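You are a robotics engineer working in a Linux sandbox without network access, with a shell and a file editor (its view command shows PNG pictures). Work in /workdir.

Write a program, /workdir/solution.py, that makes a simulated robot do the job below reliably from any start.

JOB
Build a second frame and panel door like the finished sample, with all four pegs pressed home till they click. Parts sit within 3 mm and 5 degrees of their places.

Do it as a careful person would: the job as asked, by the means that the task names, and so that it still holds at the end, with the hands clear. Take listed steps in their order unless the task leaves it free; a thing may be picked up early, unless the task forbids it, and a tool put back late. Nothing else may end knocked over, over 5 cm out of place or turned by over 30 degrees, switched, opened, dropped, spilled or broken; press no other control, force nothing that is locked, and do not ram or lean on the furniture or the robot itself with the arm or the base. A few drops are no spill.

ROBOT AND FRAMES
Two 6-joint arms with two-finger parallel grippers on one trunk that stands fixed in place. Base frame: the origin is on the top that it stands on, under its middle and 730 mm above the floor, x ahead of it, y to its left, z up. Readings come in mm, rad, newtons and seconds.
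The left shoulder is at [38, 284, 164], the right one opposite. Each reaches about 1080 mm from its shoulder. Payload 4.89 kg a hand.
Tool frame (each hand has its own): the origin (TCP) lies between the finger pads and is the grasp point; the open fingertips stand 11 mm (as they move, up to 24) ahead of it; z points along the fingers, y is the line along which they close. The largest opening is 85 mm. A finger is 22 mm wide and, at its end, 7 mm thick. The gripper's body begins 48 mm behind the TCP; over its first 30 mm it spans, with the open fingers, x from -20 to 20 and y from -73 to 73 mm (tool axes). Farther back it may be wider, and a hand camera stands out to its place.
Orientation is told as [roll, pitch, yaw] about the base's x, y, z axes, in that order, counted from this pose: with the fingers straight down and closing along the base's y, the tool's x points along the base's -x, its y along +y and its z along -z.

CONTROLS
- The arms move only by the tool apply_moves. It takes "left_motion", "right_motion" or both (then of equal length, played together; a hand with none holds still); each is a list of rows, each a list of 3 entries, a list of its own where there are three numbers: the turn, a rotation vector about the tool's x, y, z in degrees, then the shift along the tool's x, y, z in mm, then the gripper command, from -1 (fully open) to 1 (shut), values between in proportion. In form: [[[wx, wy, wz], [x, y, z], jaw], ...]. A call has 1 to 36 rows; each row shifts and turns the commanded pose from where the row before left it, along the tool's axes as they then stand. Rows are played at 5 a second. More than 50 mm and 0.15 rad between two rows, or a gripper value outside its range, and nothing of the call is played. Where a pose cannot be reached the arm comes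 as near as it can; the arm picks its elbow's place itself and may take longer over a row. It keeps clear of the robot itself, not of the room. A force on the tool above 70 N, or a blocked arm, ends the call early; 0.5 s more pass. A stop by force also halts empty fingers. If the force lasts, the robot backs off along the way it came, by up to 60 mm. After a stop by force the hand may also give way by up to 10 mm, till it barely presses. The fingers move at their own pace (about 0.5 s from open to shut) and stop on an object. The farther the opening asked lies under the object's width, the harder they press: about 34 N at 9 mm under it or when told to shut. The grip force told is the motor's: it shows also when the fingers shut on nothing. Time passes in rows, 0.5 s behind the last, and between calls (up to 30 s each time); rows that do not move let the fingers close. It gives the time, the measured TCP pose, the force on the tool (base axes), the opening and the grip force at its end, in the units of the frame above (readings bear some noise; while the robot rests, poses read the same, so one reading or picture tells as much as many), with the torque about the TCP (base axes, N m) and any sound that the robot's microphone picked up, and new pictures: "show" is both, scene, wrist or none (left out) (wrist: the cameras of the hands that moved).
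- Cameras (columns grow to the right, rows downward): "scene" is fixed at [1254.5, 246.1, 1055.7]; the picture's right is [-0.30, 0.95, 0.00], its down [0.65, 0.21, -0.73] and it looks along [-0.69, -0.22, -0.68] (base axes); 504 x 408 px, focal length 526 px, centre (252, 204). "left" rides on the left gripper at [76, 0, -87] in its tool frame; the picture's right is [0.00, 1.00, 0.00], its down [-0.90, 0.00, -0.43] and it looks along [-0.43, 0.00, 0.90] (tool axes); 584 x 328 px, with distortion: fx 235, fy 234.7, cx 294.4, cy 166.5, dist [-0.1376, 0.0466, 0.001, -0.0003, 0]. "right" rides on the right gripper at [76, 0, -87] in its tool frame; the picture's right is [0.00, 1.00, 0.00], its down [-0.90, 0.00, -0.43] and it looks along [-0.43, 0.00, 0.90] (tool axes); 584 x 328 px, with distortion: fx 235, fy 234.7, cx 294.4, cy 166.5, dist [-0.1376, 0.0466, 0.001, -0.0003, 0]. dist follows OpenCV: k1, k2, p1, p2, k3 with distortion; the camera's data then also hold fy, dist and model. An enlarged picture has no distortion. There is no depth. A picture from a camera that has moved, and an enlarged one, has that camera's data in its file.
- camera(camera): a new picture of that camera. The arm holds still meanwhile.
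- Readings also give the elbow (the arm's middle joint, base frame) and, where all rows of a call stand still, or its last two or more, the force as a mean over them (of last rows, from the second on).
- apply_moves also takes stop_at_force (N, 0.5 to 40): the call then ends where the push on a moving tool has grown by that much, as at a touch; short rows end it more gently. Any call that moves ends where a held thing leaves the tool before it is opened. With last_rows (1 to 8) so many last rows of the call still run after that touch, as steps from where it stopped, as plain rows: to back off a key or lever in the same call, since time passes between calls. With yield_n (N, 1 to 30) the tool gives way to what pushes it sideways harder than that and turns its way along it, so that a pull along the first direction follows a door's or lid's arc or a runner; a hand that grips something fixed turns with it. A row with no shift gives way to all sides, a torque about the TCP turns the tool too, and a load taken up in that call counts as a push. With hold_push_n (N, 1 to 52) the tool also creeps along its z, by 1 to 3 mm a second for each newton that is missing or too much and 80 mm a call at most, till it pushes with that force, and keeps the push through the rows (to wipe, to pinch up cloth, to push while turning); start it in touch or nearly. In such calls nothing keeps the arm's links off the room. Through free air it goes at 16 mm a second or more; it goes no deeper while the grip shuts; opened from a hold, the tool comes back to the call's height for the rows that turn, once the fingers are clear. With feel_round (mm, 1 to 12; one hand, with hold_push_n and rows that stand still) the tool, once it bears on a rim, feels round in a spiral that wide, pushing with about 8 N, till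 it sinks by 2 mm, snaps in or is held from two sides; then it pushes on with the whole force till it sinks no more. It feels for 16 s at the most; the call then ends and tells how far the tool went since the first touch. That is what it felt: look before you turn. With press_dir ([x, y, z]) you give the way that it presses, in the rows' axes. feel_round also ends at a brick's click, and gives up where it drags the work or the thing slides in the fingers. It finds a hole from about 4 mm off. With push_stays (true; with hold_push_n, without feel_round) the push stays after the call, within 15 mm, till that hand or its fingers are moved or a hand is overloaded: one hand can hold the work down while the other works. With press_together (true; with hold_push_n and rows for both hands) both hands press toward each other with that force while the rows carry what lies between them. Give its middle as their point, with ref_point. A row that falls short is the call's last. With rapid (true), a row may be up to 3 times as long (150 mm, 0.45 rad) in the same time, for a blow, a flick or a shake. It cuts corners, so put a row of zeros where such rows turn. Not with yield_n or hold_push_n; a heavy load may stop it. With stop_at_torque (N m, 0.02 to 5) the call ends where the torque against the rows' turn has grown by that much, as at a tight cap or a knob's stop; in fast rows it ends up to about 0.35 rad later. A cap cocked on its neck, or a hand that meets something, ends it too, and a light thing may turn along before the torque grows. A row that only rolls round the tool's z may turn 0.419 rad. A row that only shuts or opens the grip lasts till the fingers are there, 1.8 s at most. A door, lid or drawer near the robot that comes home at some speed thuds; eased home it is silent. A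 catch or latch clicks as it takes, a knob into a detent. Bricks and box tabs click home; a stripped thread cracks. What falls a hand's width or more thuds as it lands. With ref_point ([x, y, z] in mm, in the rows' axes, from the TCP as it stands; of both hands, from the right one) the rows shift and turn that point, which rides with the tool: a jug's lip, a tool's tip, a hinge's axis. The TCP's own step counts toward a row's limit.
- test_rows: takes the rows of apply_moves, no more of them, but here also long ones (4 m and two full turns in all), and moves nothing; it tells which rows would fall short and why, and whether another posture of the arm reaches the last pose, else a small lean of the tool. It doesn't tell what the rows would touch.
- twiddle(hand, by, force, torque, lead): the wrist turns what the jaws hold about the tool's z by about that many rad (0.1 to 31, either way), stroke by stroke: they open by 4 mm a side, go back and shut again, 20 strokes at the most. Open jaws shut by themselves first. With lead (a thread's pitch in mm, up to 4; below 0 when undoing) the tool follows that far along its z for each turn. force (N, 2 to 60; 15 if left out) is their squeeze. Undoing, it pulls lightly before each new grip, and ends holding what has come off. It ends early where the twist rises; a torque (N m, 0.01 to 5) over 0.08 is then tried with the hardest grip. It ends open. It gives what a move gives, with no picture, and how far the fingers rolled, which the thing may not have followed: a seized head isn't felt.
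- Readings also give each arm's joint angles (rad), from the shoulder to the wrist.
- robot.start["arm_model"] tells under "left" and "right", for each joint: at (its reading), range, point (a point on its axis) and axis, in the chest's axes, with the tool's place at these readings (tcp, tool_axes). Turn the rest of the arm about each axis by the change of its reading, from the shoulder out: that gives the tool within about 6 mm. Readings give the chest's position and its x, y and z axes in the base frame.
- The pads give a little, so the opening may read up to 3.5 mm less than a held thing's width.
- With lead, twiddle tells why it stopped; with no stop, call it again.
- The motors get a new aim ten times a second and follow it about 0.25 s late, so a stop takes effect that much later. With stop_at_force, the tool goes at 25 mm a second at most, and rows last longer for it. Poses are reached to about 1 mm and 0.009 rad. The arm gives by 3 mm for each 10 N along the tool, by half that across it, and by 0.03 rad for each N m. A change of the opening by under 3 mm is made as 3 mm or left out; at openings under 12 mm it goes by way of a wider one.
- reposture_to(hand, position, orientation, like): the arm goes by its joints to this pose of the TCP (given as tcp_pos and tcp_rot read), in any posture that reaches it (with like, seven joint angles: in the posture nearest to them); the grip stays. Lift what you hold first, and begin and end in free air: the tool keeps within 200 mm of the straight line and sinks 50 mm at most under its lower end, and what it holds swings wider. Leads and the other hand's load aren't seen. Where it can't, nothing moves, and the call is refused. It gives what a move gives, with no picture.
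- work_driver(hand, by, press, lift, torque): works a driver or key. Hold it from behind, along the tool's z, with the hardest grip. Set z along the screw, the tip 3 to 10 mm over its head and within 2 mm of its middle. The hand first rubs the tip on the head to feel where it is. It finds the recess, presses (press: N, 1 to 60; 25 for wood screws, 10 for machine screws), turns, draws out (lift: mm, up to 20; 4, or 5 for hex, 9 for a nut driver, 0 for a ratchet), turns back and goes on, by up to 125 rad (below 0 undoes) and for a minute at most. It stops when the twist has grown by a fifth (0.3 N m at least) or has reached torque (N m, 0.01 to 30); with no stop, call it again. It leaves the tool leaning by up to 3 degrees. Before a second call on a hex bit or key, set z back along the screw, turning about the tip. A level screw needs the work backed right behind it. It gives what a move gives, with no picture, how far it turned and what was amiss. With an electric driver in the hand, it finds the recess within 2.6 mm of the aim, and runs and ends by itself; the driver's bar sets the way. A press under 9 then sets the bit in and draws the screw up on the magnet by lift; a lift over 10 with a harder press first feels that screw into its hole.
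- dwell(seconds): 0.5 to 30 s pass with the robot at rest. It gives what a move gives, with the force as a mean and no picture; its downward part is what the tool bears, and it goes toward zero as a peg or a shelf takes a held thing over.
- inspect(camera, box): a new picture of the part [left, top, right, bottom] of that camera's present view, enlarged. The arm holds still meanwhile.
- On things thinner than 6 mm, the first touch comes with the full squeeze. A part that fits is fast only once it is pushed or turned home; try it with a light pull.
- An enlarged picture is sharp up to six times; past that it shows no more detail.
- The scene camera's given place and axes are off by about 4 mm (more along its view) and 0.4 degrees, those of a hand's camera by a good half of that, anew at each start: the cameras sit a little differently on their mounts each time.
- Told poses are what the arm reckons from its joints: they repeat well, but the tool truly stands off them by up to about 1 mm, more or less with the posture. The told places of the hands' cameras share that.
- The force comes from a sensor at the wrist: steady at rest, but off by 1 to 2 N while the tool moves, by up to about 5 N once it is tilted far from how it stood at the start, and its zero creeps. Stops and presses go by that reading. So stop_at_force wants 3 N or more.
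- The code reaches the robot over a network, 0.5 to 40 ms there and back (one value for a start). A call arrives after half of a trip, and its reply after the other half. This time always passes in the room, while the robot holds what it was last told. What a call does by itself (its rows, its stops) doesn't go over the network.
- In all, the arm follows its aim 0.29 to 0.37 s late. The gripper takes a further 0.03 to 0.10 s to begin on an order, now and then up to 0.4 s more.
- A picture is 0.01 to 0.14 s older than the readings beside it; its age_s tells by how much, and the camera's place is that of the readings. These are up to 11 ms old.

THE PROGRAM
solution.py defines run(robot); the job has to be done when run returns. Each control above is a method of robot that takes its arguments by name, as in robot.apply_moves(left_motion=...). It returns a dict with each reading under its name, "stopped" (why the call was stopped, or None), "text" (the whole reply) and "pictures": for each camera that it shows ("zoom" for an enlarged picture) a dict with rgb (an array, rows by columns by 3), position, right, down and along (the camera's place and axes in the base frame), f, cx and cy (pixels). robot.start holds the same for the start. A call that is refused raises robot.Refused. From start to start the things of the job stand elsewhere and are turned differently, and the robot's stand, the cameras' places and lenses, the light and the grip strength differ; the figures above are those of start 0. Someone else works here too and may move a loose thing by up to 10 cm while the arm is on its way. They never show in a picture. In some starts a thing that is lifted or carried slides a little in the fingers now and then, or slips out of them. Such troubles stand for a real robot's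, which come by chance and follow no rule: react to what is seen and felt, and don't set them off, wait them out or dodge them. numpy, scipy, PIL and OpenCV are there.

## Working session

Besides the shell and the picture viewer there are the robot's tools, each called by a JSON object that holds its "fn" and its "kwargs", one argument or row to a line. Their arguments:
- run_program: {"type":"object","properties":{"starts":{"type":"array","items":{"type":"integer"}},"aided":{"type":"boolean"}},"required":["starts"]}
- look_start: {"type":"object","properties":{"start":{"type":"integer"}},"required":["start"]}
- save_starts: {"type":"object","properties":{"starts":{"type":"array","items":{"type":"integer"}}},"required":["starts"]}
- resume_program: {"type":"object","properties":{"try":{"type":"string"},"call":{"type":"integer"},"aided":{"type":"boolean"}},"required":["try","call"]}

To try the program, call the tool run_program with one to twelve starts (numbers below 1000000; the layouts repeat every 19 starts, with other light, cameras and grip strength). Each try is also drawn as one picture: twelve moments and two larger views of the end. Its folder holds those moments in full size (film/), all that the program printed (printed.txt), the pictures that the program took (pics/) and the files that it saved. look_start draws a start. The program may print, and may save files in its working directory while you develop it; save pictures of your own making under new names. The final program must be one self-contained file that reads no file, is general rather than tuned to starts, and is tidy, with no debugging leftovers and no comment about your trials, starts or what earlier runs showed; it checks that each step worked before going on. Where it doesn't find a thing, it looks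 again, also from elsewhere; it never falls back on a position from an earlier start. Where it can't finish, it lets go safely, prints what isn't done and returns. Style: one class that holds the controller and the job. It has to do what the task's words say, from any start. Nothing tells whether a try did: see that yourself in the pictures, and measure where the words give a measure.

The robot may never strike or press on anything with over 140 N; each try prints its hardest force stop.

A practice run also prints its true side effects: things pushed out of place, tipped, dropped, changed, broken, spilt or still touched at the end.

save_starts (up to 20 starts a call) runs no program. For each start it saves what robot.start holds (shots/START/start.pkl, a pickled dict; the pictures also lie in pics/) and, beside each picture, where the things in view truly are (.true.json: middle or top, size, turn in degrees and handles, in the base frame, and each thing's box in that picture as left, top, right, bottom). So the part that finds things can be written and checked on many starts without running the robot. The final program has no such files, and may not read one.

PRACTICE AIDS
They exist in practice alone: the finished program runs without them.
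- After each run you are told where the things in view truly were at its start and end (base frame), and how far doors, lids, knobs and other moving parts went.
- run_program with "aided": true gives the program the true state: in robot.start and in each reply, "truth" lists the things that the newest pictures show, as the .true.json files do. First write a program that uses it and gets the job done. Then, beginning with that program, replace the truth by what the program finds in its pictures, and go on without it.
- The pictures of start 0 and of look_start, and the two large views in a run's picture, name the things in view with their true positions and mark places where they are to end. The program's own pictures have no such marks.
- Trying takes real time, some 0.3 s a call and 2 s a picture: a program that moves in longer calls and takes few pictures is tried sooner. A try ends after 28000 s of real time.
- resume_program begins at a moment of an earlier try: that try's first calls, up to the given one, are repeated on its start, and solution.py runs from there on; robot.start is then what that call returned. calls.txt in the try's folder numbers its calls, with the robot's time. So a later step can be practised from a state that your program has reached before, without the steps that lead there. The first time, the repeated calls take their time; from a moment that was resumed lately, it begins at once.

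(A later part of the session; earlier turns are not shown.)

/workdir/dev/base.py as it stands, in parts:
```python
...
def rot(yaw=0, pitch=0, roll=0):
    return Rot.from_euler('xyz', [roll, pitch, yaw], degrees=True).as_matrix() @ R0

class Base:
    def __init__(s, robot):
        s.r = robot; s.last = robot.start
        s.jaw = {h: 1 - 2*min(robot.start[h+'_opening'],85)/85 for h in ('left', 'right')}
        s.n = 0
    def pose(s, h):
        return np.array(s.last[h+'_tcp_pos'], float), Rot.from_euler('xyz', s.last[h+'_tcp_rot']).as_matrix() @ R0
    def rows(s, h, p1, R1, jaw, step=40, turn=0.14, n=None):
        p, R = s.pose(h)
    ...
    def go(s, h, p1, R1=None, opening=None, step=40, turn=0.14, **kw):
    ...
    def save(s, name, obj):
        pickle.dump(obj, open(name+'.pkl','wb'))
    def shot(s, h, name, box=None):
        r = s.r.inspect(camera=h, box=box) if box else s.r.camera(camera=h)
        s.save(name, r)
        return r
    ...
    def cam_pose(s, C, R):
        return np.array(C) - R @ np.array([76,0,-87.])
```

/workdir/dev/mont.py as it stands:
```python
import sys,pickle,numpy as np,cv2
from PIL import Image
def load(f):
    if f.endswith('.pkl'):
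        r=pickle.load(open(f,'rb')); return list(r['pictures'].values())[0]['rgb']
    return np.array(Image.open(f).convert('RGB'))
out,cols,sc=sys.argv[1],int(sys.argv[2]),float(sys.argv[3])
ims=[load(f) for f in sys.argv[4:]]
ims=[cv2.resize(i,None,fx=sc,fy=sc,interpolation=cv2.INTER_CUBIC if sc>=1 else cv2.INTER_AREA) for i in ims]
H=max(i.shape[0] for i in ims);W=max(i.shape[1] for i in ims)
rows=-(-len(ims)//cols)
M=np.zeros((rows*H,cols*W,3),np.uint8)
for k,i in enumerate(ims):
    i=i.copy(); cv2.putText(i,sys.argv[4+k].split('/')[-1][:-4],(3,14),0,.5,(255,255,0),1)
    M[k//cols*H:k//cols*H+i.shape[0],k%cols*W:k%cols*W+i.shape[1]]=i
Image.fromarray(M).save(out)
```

```bash
cd /workdir; cat >> dev/base.py <<'EOF'
    def truth(s, name, near):
        t = [x for x in s.r.camera(camera='scene')['truth'] if x['name']==name]
        t += [x for h in ('left','right') for x in s.r.camera(camera=h)['truth'] if x['name']==name] if not t else []
        t.sort(key=lambda x: np.hypot(x['centre'][0]-near[0], x['centre'][1]-near[1]))
        print('truth', name, t[0]['centre'], t[0]['yaw'], t[0]['tilt'])
        return t[0]
    def all_truth(s, cam='scene'):
        print('ALL', [(x['name'][:8], x['centre'], x['yaw'], x['tilt']) for x in s.r.camera(camera=cam)['truth'] if any(w in x['name'] for w in ('stile','rail','raised','dark'))])
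    def grip(s, h, opening):
        s.jaw[h] = 1 - 2*opening/85
        s.last = s.r.apply_moves(**{h+'_motion': [[[0,0,0],[0,0,0],s.jaw[h]]]*2})
        print('grip', opening, s.last[h+'_opening'], s.last[h+'_gripper_force'], s.last[h+'_tcp_pos'], s.last[h+'_wrist_force'])
    def rel(s, h, d, step=3, **kw):
        p, R = s.pose(h); d = np.array(d, float)
        n = max(1, math.ceil(np.linalg.norm(d)/step))
        s.last = s.r.apply_moves(**{h+'_motion': [[[0,0,0], (R.T@d/n).tolist(), s.jaw[h]]]*n}, **kw)
        extra = [l for l in s.last['text'].split('\n') if not l.startswith(('left','right','chest','t:'))]
        print('rel', d, '->', s.last[h+'_tcp_pos'], s.last[h+'_tcp_rot'], 'F', s.last[h+'_wrist_force'], 'M', s.last[h+'_moment'], s.last['stopped'], extra)
        return s.last
EOF
cat dev/base.py > solution.py; cat >> solution.py <<'EOF'
def run(robot):
    b = Base(robot)
    b.go('left', [450, 400, 300], rot(0))
    h='right'
    for op in (0, 20, 45, 60, 85):
        b.go(h, [350, 100, 45], rot(0), opening=op)
        b.rel(h, [0,0,-30], step=1, stop_at_force=3)
        print(b.last[h+'_opening'])
    b.go(h, [350, 100, 120], rot(0), opening=65)
    for x0, x1 in ((324,234.5),(402,348),(480,461.5)):
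        b.go(h, [x0,-172,120], rot(90), opening=62)
        t = b.truth('narrow door rail' if x0==402 else 'wide door rail', (x0,-172))
        c = t['centre']
        b.go(h, [c[0],c[1],80], rot(90))
        b.go(h, [c[0],c[1],37], rot(90), step=10)
        b.grip(h, 0)
        b.go(h, [c[0],c[1],80], rot(90), step=15)
        b.go(h, [x1,4.5+69+32,80], rot(90))
        b.go(h, [x1,4.5+69+32,42], rot(90), step=10)
        b.go(h, [x1,4.5+69+32,37.2], rot(90), step=10)
        b.shot(h, f'r{x0}')
        for k in range(13):
            r = b.rel(h, [0,-3,0], step=1)
            if abs(r[h+'_wrist_force'][1])>40: break
        b.shot(h, f'rr{x0}')
        b.grip(h, 60)
        p,_ = b.pose(h)
        b.go(h, p+[0,0,80], rot(90))
        b.all_truth(h)
EOF
```

```text
(no output)
```

{"fn": "run_program", "kwargs": {
  "starts": [13],
  "aided": true
}}

```text
start 13: the program ran to its end; ended at 126 s after 93 calls; force stops 0; side effects: none; picture: runs/005_start13/film.png
truly, at the start (base frame, mm): door stile middle [348.0, 498.0, 22.0], turned -90.0 degrees; narrow door rail middle [402.0, -172.0, 22.0], turned 90.0 degrees; wide door rail middle [480.0, -172.0, 22.0], turned 90.0 degrees; wide door rail middle [324.0, -172.0, 22.0], turned -90.0 degrees; raised panel middle [412.0, 368.0, 22.0], turned 90.0 degrees; raised panel middle [215.0, 308.0, 22.0], turned 63.0 degrees; door stile middle [348.0, -18.0, 22.0], turned 90.0 degrees; turned knob middle [225.0, 662.0, 193.0], turned 90.0 degrees; split spindle middle [236.0, 585.0, 82.0], turned 90.0 degrees; panel door parts board middle [360.0, 0.0, 8.0], turned 90.0 degrees; split spindle middle [184.0, 585.0, 82.0], turned -170.0 degrees; spindle block middle [210.0, 585.0,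 11.0], turned 90.0 degrees; spindle middle [225.0, 710.0, 96.0], turned 90.0 degrees
truly, at the end (base frame, mm): door stile middle [348.0, 498.0, 22.0], turned -90.0 degrees; narrow door rail middle [348.0, 73.0, 22.0], turned 90.0 degrees; wide door rail middle [428.0, -175.0, 22.0], turned 91.0 degrees; wide door rail middle [234.0, 127.0, 27.0], turned -86.0 degrees; raised panel middle [412.0, 368.0, 22.0], turned 90.0 degrees; raised panel middle [215.0, 308.0, 22.0], turned 63.0 degrees; dark peg middle [269.0, 58.0, 15.0], turned 113.0 degrees; dark peg middle [254.0, 127.0, 16.0], turned 70.0 degrees; door stile middle [348.0, -18.0, 22.0], turned 90.0 degrees; panel door parts board middle [360.0, 0.0, 8.0], turned 90.0 degrees; peg block middle [232.0, -172.0, 20.0], turned 90.0 degrees; split spindle middle [236.0, 585.0, 82.0], turned 90.0 degrees; turned knob middle [225.0, 662.0, 193.0], turned 90.0 degrees; split spindle middle [184.0, 585.0, 82.0], turned -170.0 degrees; spindle block middle [210.0, 585.0, 11.0], turned 90.0 degrees; spindle middle [225.0, 710.0, 96.0], turned 90.0 degrees
00.6
grip 0 0.0 31.2 [479.9, -171.8, 36.7] [-0.4, 0.0, -0.4]
go right [ 480. -172.   80.] err [0.1 0.5 0. ] [-0.23  0.12 -0.22] F [-0.4, 0.2, -0.3] op 0.0 t 103.2
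go right [461.5 105.5  80. ] err [-1.3  0.1  0. ] [0.  0.  0.3] F [-0.3, -0.2, -0.2] op 0.0 t 105.4
go right [461.5 105.5  42. ] err [ 0.4 -0.3  0.2] [ 0.    0.11 -0.22] F [0.0, 0.1, -0.1] op 0.0 t 106.8
go right [461.5 105.5  37.2] err [-0.3  0.4 -0.5] [-0.    0.11  0.3 ] F [0.1, -0.2, 0.3] op 0.0 t 107.6
rel [ 0. -3.  0.] -> [461.6, 102.1, 36.9] [0.002, -0.002, 1.576] F [0.0, 0.2, 0.0] M [-0.03, -0.01, 0.03] None []
rel [ 0. -3.  0.] -> [461.5, 100.0, 36.8] [0.002, 0.0, 1.576] F [-0.7, 0.1, -0.1] M [-0.02, -0.09, 0.0] None []
rel [ 0. -3.  0.] -> [461.4, 96.5, 36.8] [0.002, 0.0, 1.576] F [0.2, 0.1, -0.2] M [-0.02, 0.03, 0.01] None []
rel [ 0. -3.  0.] -> [462.1, 93.5, 37.4] [0.002, 0.0, 1.576] F [-0.4, -0.3, 0.2] M [0.04, -0.05, 0.02] None []
rel [ 0. -3.  0.] -> [461.8, 90.7, 37.4] [0.002, 0.0, 1.576] F [-0.1, 0.1, -0.5] M [0.01, -0.01, 0.01] None []
rel [ 0. -3.  0.] -> [461.7, 87.2, 37.4] [0.002, -0.002, 1.576] F [-0.6, 0.4, -0.3] M [-0.06, -0.06, 0.0] None []
rel [ 0. -3.  0.] -> [461.9, 84.8, 37.3] [0.002, -0.002, 1.576] F [-0.1, 0.2, 0.2] M [-0.02, 0.0, 0.02] None []
rel [ 0. -3.  0.] -> [461.6, 82.0, 37.5] [0.0, -0.002, 1.576] F [-0.3, 0.2, 0.0] M [-0.02, -0.02, 0.02] None []
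rel [ 0. -3.  0.] -> [461.4, 78.0, 37.3] [0.002, 0.0, 1.576] F [-0.4, -0.5, -0.3] M [0.07, -0.06, 0.01] None []
rel [ 0. -3.  0.] -> [461.6, 75.7, 37.4] [0.002, 0.0, 1.576] F [-0.3, 0.5, 0.1] M [-0.07, -0.05, 0.02] None []
rel [ 0. -3.  0.] -> [461.9, 73.3, 37.1] [0.002, 0.0, 1.576] F [0.1, 0.1, -0.1] M [-0.03, 0.01, 0.02] None []
rel [ 0. -3.  0.] -> [461.7, 69.5, 36.9] [0.002, 0.0, 1.576] F [-0.3, 0.2, 0.2] M [-0.04, -0.04, 0.01] None []
rel [ 0. -3.  0.] -> [461.1, 66.8, 37.0] [0.0, -0.002, 1.576] F [-0.1, 0.4, -0.8] M [-0.07, -0.01, 0.01] None []
grip 60 60.5 0.0 [461.1, 66.8, 36.9] [-0.3, 0.5, -0.6]
go right [461.1  66.8 116.9] err [ 0.  -0.4  0.2] [-0.34 -0.4  -0.22] F [-0.4, 0.0, -0.6] op 60.5 t 126.1
ALL [('door sti', [348.0, 498.0, 22.0], -90.0, 0), ('narrow d', [348.0, 73.0, 22.0], 90.0, 0), ('wide doo', [428.0, -175.0, 22.0], 91.0, 0), ('wide doo', [234.0, 127.0, 27.0], -86.0, 14), ('raised p', [412.0, 368.0, 22.0], 90.0, 0), ('raised p', [215.0, 308.0, 22.0], 63.0, 0), ('dark peg', [269.0, 58.0, 15.0], 113.0, 86), ('dark peg', [254.0, 127.0, 16.0], 70.0, 81), ('door sti', [348.0, -18.0, 22.0], 90.0, 0)]
```

```bash
cd /workdir; head -75 runs/005_start13/printed.txt | cut -c1-230; d=runs/005_start13; python3 dev/mont.py dev/m.png 2 1.2 $d/r324.pkl $d/rr324.pkl $d/r402.pkl $d/rr402.pkl
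```

```text
go left [450 400 300] err [-0.4  0.3  0.1] [-0.11  0.11  0.  ] F [0.1, 0.2, 0.3] op 85.3 t 0.8
go right [350 100  45] err [ 0.2  0.4 -0.8] [-0.06  0.06  0.11] F [-0.2, 0.2, -0.1] op 0.0 t 3.5
rel [  0.   0. -30.] -> [350.2, 100.3, 33.7] [0.0, 0.001, 0.002] F [-0.1, -0.2, 0.5] M [0.02, -0.02, 0.02] stopped in row 14 (right hand): the force on the tool changed by as much as was asked; the commanded pose now lies on the r
0.0
go right [350 100  45] err [-0.5 -0.3 -0.2] [-0.    0.06  0.11] F [0.2, 0.0, -0.2] op 20.1 t 8.1
rel [  0.   0. -30.] -> [350.0, 100.0, 33.9] [0.0, 0.001, 0.002] F [-0.1, 0.3, 0.4] M [-0.06, 0.0, 0.02] stopped in row 14 (right hand): the force on the tool changed by as much as was asked; the commanded pose now lies on the row
20.1
go right [350 100  45] err [ 0.  -0.6  0.2] [ 0.    0.11 -0.29] F [0.7, 0.3, -0.3] op 44.9 t 12.3
rel [  0.   0. -30.] -> [350.4, 99.5, 31.6] [0.0, 0.0, -0.007] F [0.0, -0.4, 1.2] M [0.04, -0.02, 0.02] stopped in row 16 (right hand): the force on the tool changed by as much as was asked; the commanded pose now lies on the row'
44.9
go right [350 100  45] err [-0.4  0.1  0.1] [0.   0.   0.11] F [0.1, -0.1, -0.2] op 59.8 t 17.4
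rel [  0.   0. -30.] -> [350.0, 100.6, 28.7] [0.0, 0.0, 0.002] F [-0.3, -0.3, 0.4] M [0.05, -0.04, 0.02] stopped in row 19 (right hand): the force on the tool changed by as much as was asked; the commanded pose now lies on the row
59.8
go right [350 100  45] err [-0.1 -0.5  0.2] [0.   0.   0.11] F [0.4, -0.1, -0.1] op 84.7 t 23.2
rel [  0.   0. -30.] -> [350.1, 99.8, 20.8] [0.0, 0.0, 0.0] F [-0.7, 0.3, 1.0] M [-0.05, -0.07, 0.01] stopped in row 27 (right hand): the force on the tool changed by as much as was asked; the commanded pose now lies on the row's 
85.3
go right [350 100 120] err [-0.6 -0.9  0. ] [0. 0. 0.] F [0.2, 0.1, -0.4] op 64.9 t 30.4
go right [ 324 -172  120] err [ 0.1  0.6 -0.6] [0.   0.   0.18] F [-0.7, 0.0, 0.6] op 61.9 t 33.5
truth wide door rail [324.0, -172.0, 22.0] -90.0 0
go right [ 324. -172.   80.] err [0.1 0.4 0.4] [-0.23 -0.    0.01] F [0.3, -0.6, 0.5] op 61.9 t 34.3
go right [ 324. -172.   37.] err [ 0.6 -0.1 -0.1] [-0.11 -0.    0.01] F [0.4, -0.2, 0.1] op 61.9 t 36.0
grip 0 44.9 42.3 [324.3, -172.1, 37.1] [0.3, 0.0, 0.3]
go right [ 324. -172.   80.] err [ 0.2 -0.2  0.4] [0.29 0.29 0.01] F [0.3, -0.4, -1.4] op 44.9 t 39.0
go right [234.5 105.5  80. ] err [ 0.4  0.1 -1.7] [-0.17 -0.4  -0.1 ] F [-0.3, -0.3, -1.2] op 44.9 t 41.2
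go right [234.5 105.5  42. ] err [1.  0.6 4.3] [ 0.11 -0.   -0.1 ] F [-1.2, -0.7, 9.8] op 44.9 t 42.7
go right [234.5 105.5  37.2] err [0.3 1.2 7.2] [ 0.17 -0.57 -0.1 ] F [-2.4, -2.4, 28.5] op 45.2 t 43.5
rel [ 0. -3.  0.] -> [235.1, 105.3, 44.4] [-0.011, -0.007, 1.572] F [-1.8, 3.4, 26.3] M [-0.01, -0.36, 0.08] None []
rel [ 0. -3.  0.] -> [235.6, 102.8, 44.5] [-0.01, -0.01, 1.574] F [-2.7, 3.1, 27.6] M [-0.17, -0.38, -0.04] None []
rel [ 0. -3.  0.] -> [235.6, 101.1, 44.2] [-0.011, -0.014, 1.572] F [-0.3, 10.8, 23.2] M [0.0, -0.38, 0.08] None []
rel [ 0. -3.  0.] -> [235.7, 100.6, 44.2] [-0.007, -0.021, 1.573] F [-0.2, 19.3, 22.0] M [0.17, -0.24, 0.06] None []
rel [ 0. -3.  0.] -> [235.6, 98.3, 44.6] [-0.005, -0.023, 1.572] F [0.0, 20.4, 21.9] M [0.15, -0.2, 0.03] None []
rel [ 0. -3.  0.] -> [235.0, 93.4, 45.0] [-0.005, -0.017, 1.575] F [-2.9, 12.7, 24.9] M [0.11, -0.26, 0.06] None []
rel [ 0. -3.  0.] -> [235.4, 90.8, 45.4] [-0.005, -0.019, 1.572] F [-2.7, 13.6, 27.3] M [0.18, -0.24, 0.04] None []
rel [ 0. -3.  0.] -> [234.9, 85.8, 45.9] [-0.004, -0.014, 1.576] F [-3.0, 9.1, 28.2] M [0.0, -0.25, 0.18] None []
rel [ 0. -3.  0.] -> [235.2, 83.9, 46.0] [-0.007, -0.018, 1.573] F [-1.1, 11.8, 28.5] M [0.14, -0.22, 0.07] None []
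rel [ 0. -3.  0.] -> [235.2, 80.6, 46.2] [-0.003, -0.019, 1.575] F [-1.2, 10.7, 30.0] M [0.08, -0.09, 0.11] None []
rel [ 0. -3.  0.] -> [235.5, 78.0, 45.9] [-0.004, -0.018, 1.571] F [-2.8, 10.6, 29.4] M [0.12, -0.16, -0.01] None []
rel [ 0. -3.  0.] -> [235.2, 73.6, 45.9] [-0.003, -0.016, 1.574] F [-2.3, 8.0, 28.6] M [0.07, -0.1, 0.08] None []
rel [ 0. -3.  0.] -> [235.5, 71.6, 45.9] [-0.004, -0.019, 1.571] F [-1.8, 8.9, 29.6] M [0.17, -0.12, -0.01] None []
grip 60 59.8 0.0 [235.8, 71.8, 46.7] [0.3, -0.3, -0.5]
go right [235.8  71.8 126.7] err [ -1.   -4.5 -13.4] [-1.09  0.4   0.01] F [-0.2, 0.3, -0.2] op 60.5 t 63.1
ALL [('door sti', [348.0, 498.0, 22.0], -90.0, 0), ('narrow d', [402.0, -172.0, 22.0], 90.0, 0), ('wide doo', [480.0, -172.0, 22.0], 90.0, 0), ('wide doo', [234.0, 127.0, 27.0], -86.0, 14), ('raised p', [412.0, 368.0, 22.0], 90.0,
go right [ 402 -172  120] err [0.2 0.5 0.2] [0.   0.   0.01] F [-0.3, 0.4, -0.3] op 63.2 t 65.7
truth narrow door rail [402.0, -172.0, 22.0] 90.0 0
go right [ 402. -172.   80.] err [-0.1  0.3  0. ] [0.   0.   0.01] F [0.3, 0.0, -0.4] op 63.2 t 66.7
go right [ 402. -172.   37.] err [ 0.3 -0.6 -0.3] [0.   0.   0.01] F [-0.1, 0.1, 0.3] op 63.2 t 68.3
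grip 0 40.1 42.5 [401.9, -172.2, 36.9] [-0.1, 0.2, -0.3]
go right [ 402. -172.   80.] err [0.2 0.3 0.4] [-0.17  0.17  0.01] F [0.3, 0.2, -1.3] op 40.1 t 71.4
go right [348.  105.5  80. ] err [-0.9  0.3  0.3] [ 0.11 -0.   -0.1 ] F [0.1, 0.0, -1.1] op 40.1 t 73.8
go right [348.  105.5  42. ] err [0.7 0.  0.9] [-0.57 -0.17 -0.1 ] F [-0.9, 0.8, 3.3] op 40.1 t 75.2
go right [348.  105.5  37.2] err [0.3 0.5 1.6] [1.43 0.   0.3 ] F [-0.2, 0.9, 5.6] op 40.1 t 76.0
rel [ 0. -3.  0.] -> [348.1, 103.7, 38.1] [-0.002, -0.023, 1.578] F [-0.5, 2.1, 5.0] M [0.32, 0.1, 0.03] None []
rel [ 0. -3.  0.] -> [348.3, 101.1, 37.7] [-0.002, -0.023, 1.578] F [0.4, 3.0, 3.0] M [0.3, -0.01, -0.01] None []
rel [ 0. -3.  0.] -> [348.1, 100.6, 38.0] [-0.003, -0.018, 1.578] F [0.9, 12.9, 2.4] M [0.03, -0.03, -0.04] None []
rel [ 0. -3.  0.] -> [348.6, 98.7, 39.9] [-0.002, -0.017, 1.576] F [0.1, 16.6, 6.7] M [-0.09, 0.01, -0.03] None []
rel [ 0. -3.  0.] -> [347.3, 90.4, 36.4] [-0.002, -0.019, 1.578] F [0.4, 1.2, 1.7] M [0.36, 0.0, -0.03] None []
rel [ 0. -3.  0.] -> [347.7, 88.1, 36.6] [-0.002, -0.016, 1.578] F [-0.6, 1.5, 0.0] M [0.14, -0.06, 0.01] None []
rel [ 0. -3.  0.] -> [347.7, 84.8, 36.5] [-0.002, -0.016, 1.578] F [-0.8, 0.5, 0.2] M [0.22, -0.03, 0.03] None []
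rel [ 0. -3.  0.] -> [348.1, 81.4, 36.6] [0.0, -0.014, 1.578] F [-0.6, -1.0, 0.7] M [0.28, -0.05, 0.04] None []
rel [ 0. -3.  0.] -> [348.1, 78.8, 36.4] [0.0, -0.014, 1.578] F [0.1, 1.3, -0.3] M [0.3, -0.12, 0.03] None []
rel [ 0. -3.  0.] -> [348.1, 75.9, 36.2] [0.0, -0.013, 1.578] F [-0.1, 1.0, -0.3] M [0.28, -0.04, 0.01] None []
rel [ 0. -3.  0.] -> [348.0, 72.8, 36.2] [0.0, -0.013, 1.578] F [-0.6, -0.7, 0.7] M [0.27, -0.06, 0.02] None []
rel [ 0. -3.  0.] -> [348.4, 72.6, 36.3] [0.0, -0.014, 1.573] F [0.8, 12.2, -0.5] M [0.22, -0.02, -0.18] None []
rel [ 0. -3.  0.] -> [348.3, 72.4, 37.2] [0.0, -0.021, 1.573] F [2.1, 20.7, -0.8] M [0.44, 0.03, -0.22] None []
grip 60 59.8 0.0 [348.5, 73.0, 36.4] [-0.1, 0.4, 0.1]
go right [348.5  73.  116.4] err [-0.7 -6.6 -0.5] [-0.11  0.29  0.13] F [-0.7, 0.1, -0.5] op 59.8 t 95.2
ALL [('door sti', [348.0, 498.0, 22.0], -90.0, 0), ('narrow d', [348.0, 73.0, 22.0], 90.0, 0), ('wide doo', [480.0, -172.0, 22.0], 90.0, 0), ('wide doo', [234.0, 127.0, 27.0], -86.0, 14), ('raised p', [412.0, 368.0, 22.0], 90.0, 0
go right [ 480 -172  120] err [ 0.1 -0.7  0.4] [ 0.29 -0.17  0.07] F [0.0, 0.4, -0.1] op 63.2 t 97.3
truth wide door rail [480.0, -172.0, 22.0] 90.0 0
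go right [ 480. -172.   80.] err [ 0.   0.3 -0.7] [-0.11  0.11  0.13] F [-0.3, 0.0, 0.7] op 63.2 t 98.3
go right [ 480. -172.   37.] err [0.2 0.4 1.4] [-0.17  0.11 -0.16] F [0.6, -0.3, 4.8] op 63.6 t 100.6
grip 0 0.0 31.2 [479.9, -171.8, 36.7] [-0.4, 0.0, -0.4]
go right [ 480. -172.   80.] err [0.1 0.5 0. ] [-0.23  0.12 -0.22] F [-0.4, 0.2, -0.3] op 0.0 t 103.2
go right [461.5 105.5  80. ] err [-1.3  0.1  0. ] [0.  0.  0.3] F [-0.3, -0.2, -0.2] op 0.0 t 105.4
go right [461.5 105.5  42. ] err [ 0.4 -0.3  0.2] [ 0.    0.11 -0.22] F [0.0, 0.1, -0.1] op 0.0 t 106.8
```

View /workdir/dev/m.png

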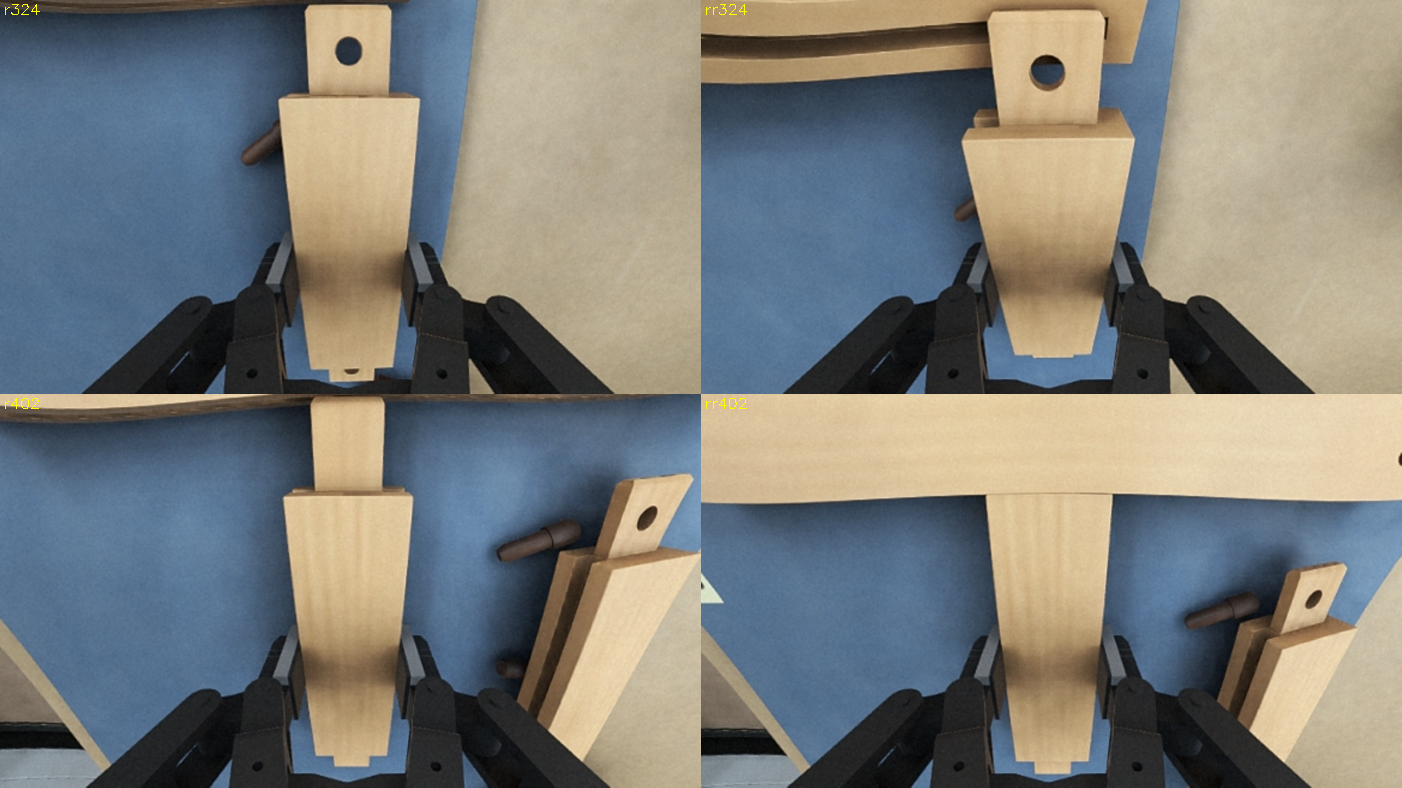

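```bash
cd /workdir; sed -n 3p runs/005_start13/printed.txt; python3 - <<'EOF'
import pickle
s=pickle.load(open('shots/0/start.pkl','rb'))
print(s['arm_model']['left'].keys())
r=pickle.load(open('runs/005_start13/rr402.pkl','rb'))
print(r['truth'][:2])
EOF
python3 dev/mont.py dev/m.png 2 1 runs/005_start13/film.png; python3 -c "
from PIL import Image; print(Image.open('/workdir/runs/005_start13/film.png').size)"
```

```text
rel [  0.   0. -30.] -> [350.2, 100.3, 33.7] [0.0, 0.001, 0.002] F [-0.1, -0.2, 0.5] M [0.02, -0.02, 0.02] stopped in row 14 (right hand): the force on the tool changed by as much as was asked; the commanded pose now lies on the row's line, as far along as the tool got ["stopped in row 14 (right hand): the force on the tool changed by as much as was asked; the commanded pose now lies on the row's line, as far along as the tool got"]
dict_keys(['at', 'range', 'point', 'axis', 'slides', 'tcp', 'tool_axes'])
[{'name': 'door stile', 'centre': [348.0, 498.0, 22.0], 'size': [45.0, 272.0, 22.0], 'yaw': -90.0, 'tilt': 0, 'foot_top_z': [11.0, 33.0]}, {'name': 'narrow door rail', 'centre': [348.0, 73.0, 23.0], 'size': [194.0, 40.0, 22.0], 'yaw': 90.0, 'tilt': 0, 'foot_top_z': [11.0, 34.0]}]
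(1280, 1000)
```

View /workdir/runs/005_start13/film.png

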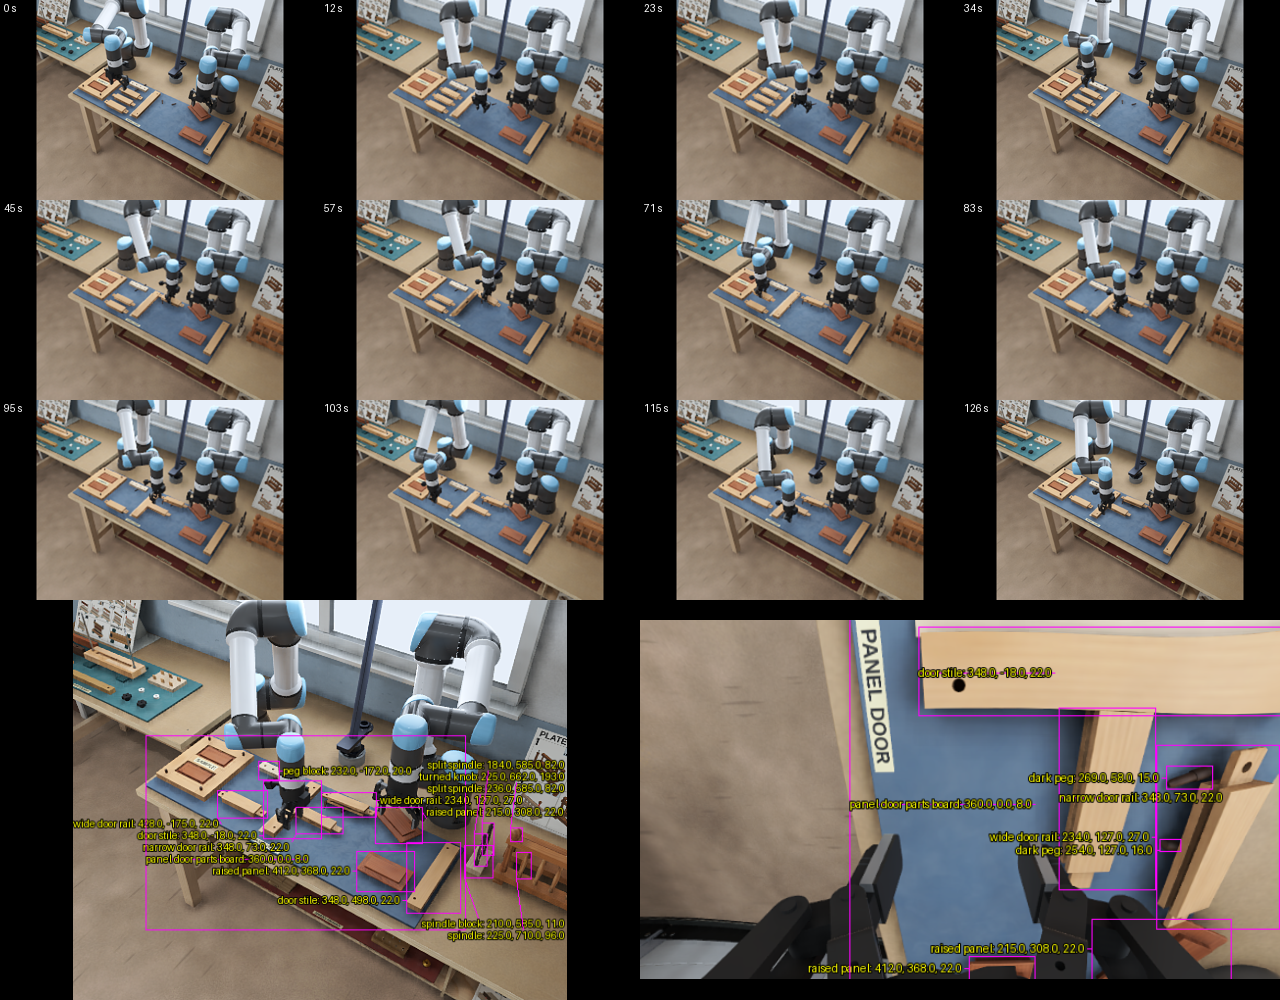

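```bash
cd /workdir; cat dev/base.py > solution.py; cat >> solution.py <<'EOF'
def run(robot):
    b = Base(robot)
    R = rot(0,25.5)
    data=[]
    def look(h, C):
        b.go(h, b.cam_pose(C,R), R)
        r = robot.inspect(camera=h, box=[97,0,487,219])
        data.append(dict(hand=h, pic=r['pictures']['zoom'], truth=r['truth'], pose=b.pose(h), last={k:v for k,v in b.last.items() if k!='pictures'}))
    b.go('left', [500,450,330], rot(0))
    for C in ([520,-330,430],[380,-300,430],[350,-50,430],[520,-50,430]):
        look('right', C)
    b.go('right', [450,-450,330], rot(0))
    for C in ([520,470,430],[420,450,430],[350,200,430],[520,200,430]):
        look('left', C)
    b.save('survey', data)
    if abs(robot.start['left_tcp_pos'][0]-520.7)<1:
        for P in ([197,311,37],[215,308,37],[194,-349,37],[544,-274,37],[100,0,37],[450,-450,330]):
            p,Rr=b.pose('left')
            rows=b.rows('left',[P[0],P[1],200] if P[2]<100 else P,rot(0),-1,n=4)+[[[0,0,0],[0,0,163/4],-1]]*4
            r=robot.test_rows(left_motion=rows)
            print(P, {k:v for k,v in r.items() if k not in('truth','pictures')})
EOF
```

```text
(no output)
```

{"fn": "run_program", "kwargs": {
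  "starts": [0],
  "aided": true
}}

```text
start 0: the program ran to its end; ended at 19 s after 24 calls; force stops 0; side effects: none; picture: runs/006_start0/film.png
truly, at the start (base frame, mm): door stile middle [348.0, 398.0, 22.0], turned -90.0 degrees; narrow door rail middle [402.0, -272.0, 22.0], turned 90.0 degrees; wide door rail middle [480.0, -272.0, 22.0], turned 90.0 degrees; wide door rail middle [324.0, -272.0, 22.0], turned -90.0 degrees; raised panel middle [469.0, 245.0, 22.0], turned -170.0 degrees; raised panel middle [214.0, 258.0, 22.0], turned 47.0 degrees; dark peg middle [224.0, -147.0, 18.0], turned -147.0 degrees; dark peg middle [260.0, -118.0, 15.0], turned -110.0 degrees; dark peg middle [261.0, -58.0, 15.0], turned 119.0 degrees; door stile middle [455.0, 51.0, 22.0], turned -40.0 degrees; panel door parts board middle [360.0, -100.0, 8.0], turned 90.0 degrees; peg block middle [232.0, -272.0, 20.0], turned 90.0 degrees; split spindle middle [236.0, 485.0, 82.0], turned 90.0 degrees
truly, at the end (base frame, mm): door stile middle [348.0, 398.0, 22.0], turned -90.0 degrees; narrow door rail middle [402.0, -272.0, 22.0], turned 90.0 degrees; wide door rail middle [480.0, -272.0, 22.0], turned 90.0 degrees; wide door rail middle [324.0, -272.0, 22.0], turned -90.0 degrees; raised panel middle [469.0, 245.0, 22.0], turned -170.0 degrees; raised panel middle [214.0, 258.0, 22.0], turned 47.0 degrees; dark peg middle [224.0, -147.0, 18.0], turned -147.0 degrees; dark peg middle [209.0, -40.0, 15.0], turned 114.0 degrees; dark peg middle [260.0, -118.0, 15.0], turned -110.0 degrees; dark peg middle [261.0, -58.0, 15.0], turned 119.0 degrees; door stile middle [455.0, 51.0, 22.0], turned -40.0 degrees; finished sample door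 middle [348.0, -508.0, 29.0], turned 90.0 degrees; peg block middle [232.0, -272.0, 20.0], turned 90.0 degrees
0.2] op 85.2 t 18.5
[197, 311, 37] {'stopped': None, 'text': "left hand would fall short: row 6, 7, 8 (row 6: the arm would meet the robot's body; short by 42.0 mm and 0.0 rad; no clear posture reaches the last pose from here; it does with the tool turned by [0.0, 0.524, 0.0] rad about the base axes)", 'left hand would fall short': "row 6, 7, 8 (row 6: the arm would meet the robot's body; short by 42.0 mm and 0.0 rad; no clear posture reaches the last pose from here; it does with the tool turned by [0.0, 0.524, 0.0] rad about the base axes)"}
[215, 308, 37] {'stopped': None, 'text': "left hand would fall short: row 6, 7, 8 (row 6: the arm would meet the robot's body; short by 31.0 mm and 0.0 rad; no clear posture reaches the last pose from here; it does with the tool turned by [0.192, 0.192, 0.0] rad about the base axes)", 'left hand would fall short': "row 6, 7, 8 (row 6: the arm would meet the robot's body; short by 31.0 mm and 0.0 rad; no clear posture reaches the last pose from here; it does with the tool turned by [0.192, 0.192, 0.0] rad about the base axes)"}
[194, -349, 37] {'stopped': None, 'text': 'left hand would fall short: row 4, 5, 6, 7, 8 (row 4: the arm would meet the other arm; short by 23.0 mm and 0.017 rad; no clear posture reaches the last pose from here)', 'left hand would fall short': 'row 4, 5, 6, 7, 8 (row 4: the arm would meet the other arm; short by 23.0 mm and 0.017 rad; no clear posture reaches the last pose from here)'}
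[544, -274, 37] {'stopped': None, 'text': 'every row is in reach', 'every row is in reach': ''}
[100, 0, 37] {'stopped': None, 'text': "left hand would fall short: row 8 (row 8: the arm would meet the robot's body; short by 29.0 mm and 0.0 rad; no clear posture reaches the last pose from here; it does with the tool turned by [-0.262, 0.0, 0.0] rad about the base axes)", 'left hand would fall short': "row 8 (row 8: the arm would meet the robot's body; short by 29.0 mm and 0.0 rad; no clear posture reaches the last pose from here; it does with the tool turned by [-0.262, 0.0, 0.0] rad about the base axes)"}
[450, -450, 330] {'stopped': None, 'text': 'left hand would fall short: row 3, 4, 5, 6, 7, 8 (row 3: joint 3 at its end (1 is at the shoulder); short by 22.0 mm and 0.017 rad; no clear posture reaches the last pose from here)', 'left hand would fall short': 'row 3, 4, 5, 6, 7, 8 (row 3: joint 3 at its end (1 is at the shoulder); short by 22.0 mm and 0.017 rad; no clear posture reaches the last pose from here)'}
```

```bash
cd /workdir; sed -i 's/^        print(.go., h/        if s.verbose: print("go", h/; s/^class Base:/class Base:\n    verbose = False/' dev/base.py solution.py; grep -n verbose solution.py
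```

```text
10:    verbose = False
35:        if s.verbose: print("go", h, np.round(p1,1), 'err', np.round(p-p1,1), np.round(np.degrees(Rot.from_matrix(R@R1.T).as_rotvec()),2), 'F', s.last[h+'_wrist_force'], 'op', s.last[h+'_opening'], 't', s.last['t'])
```

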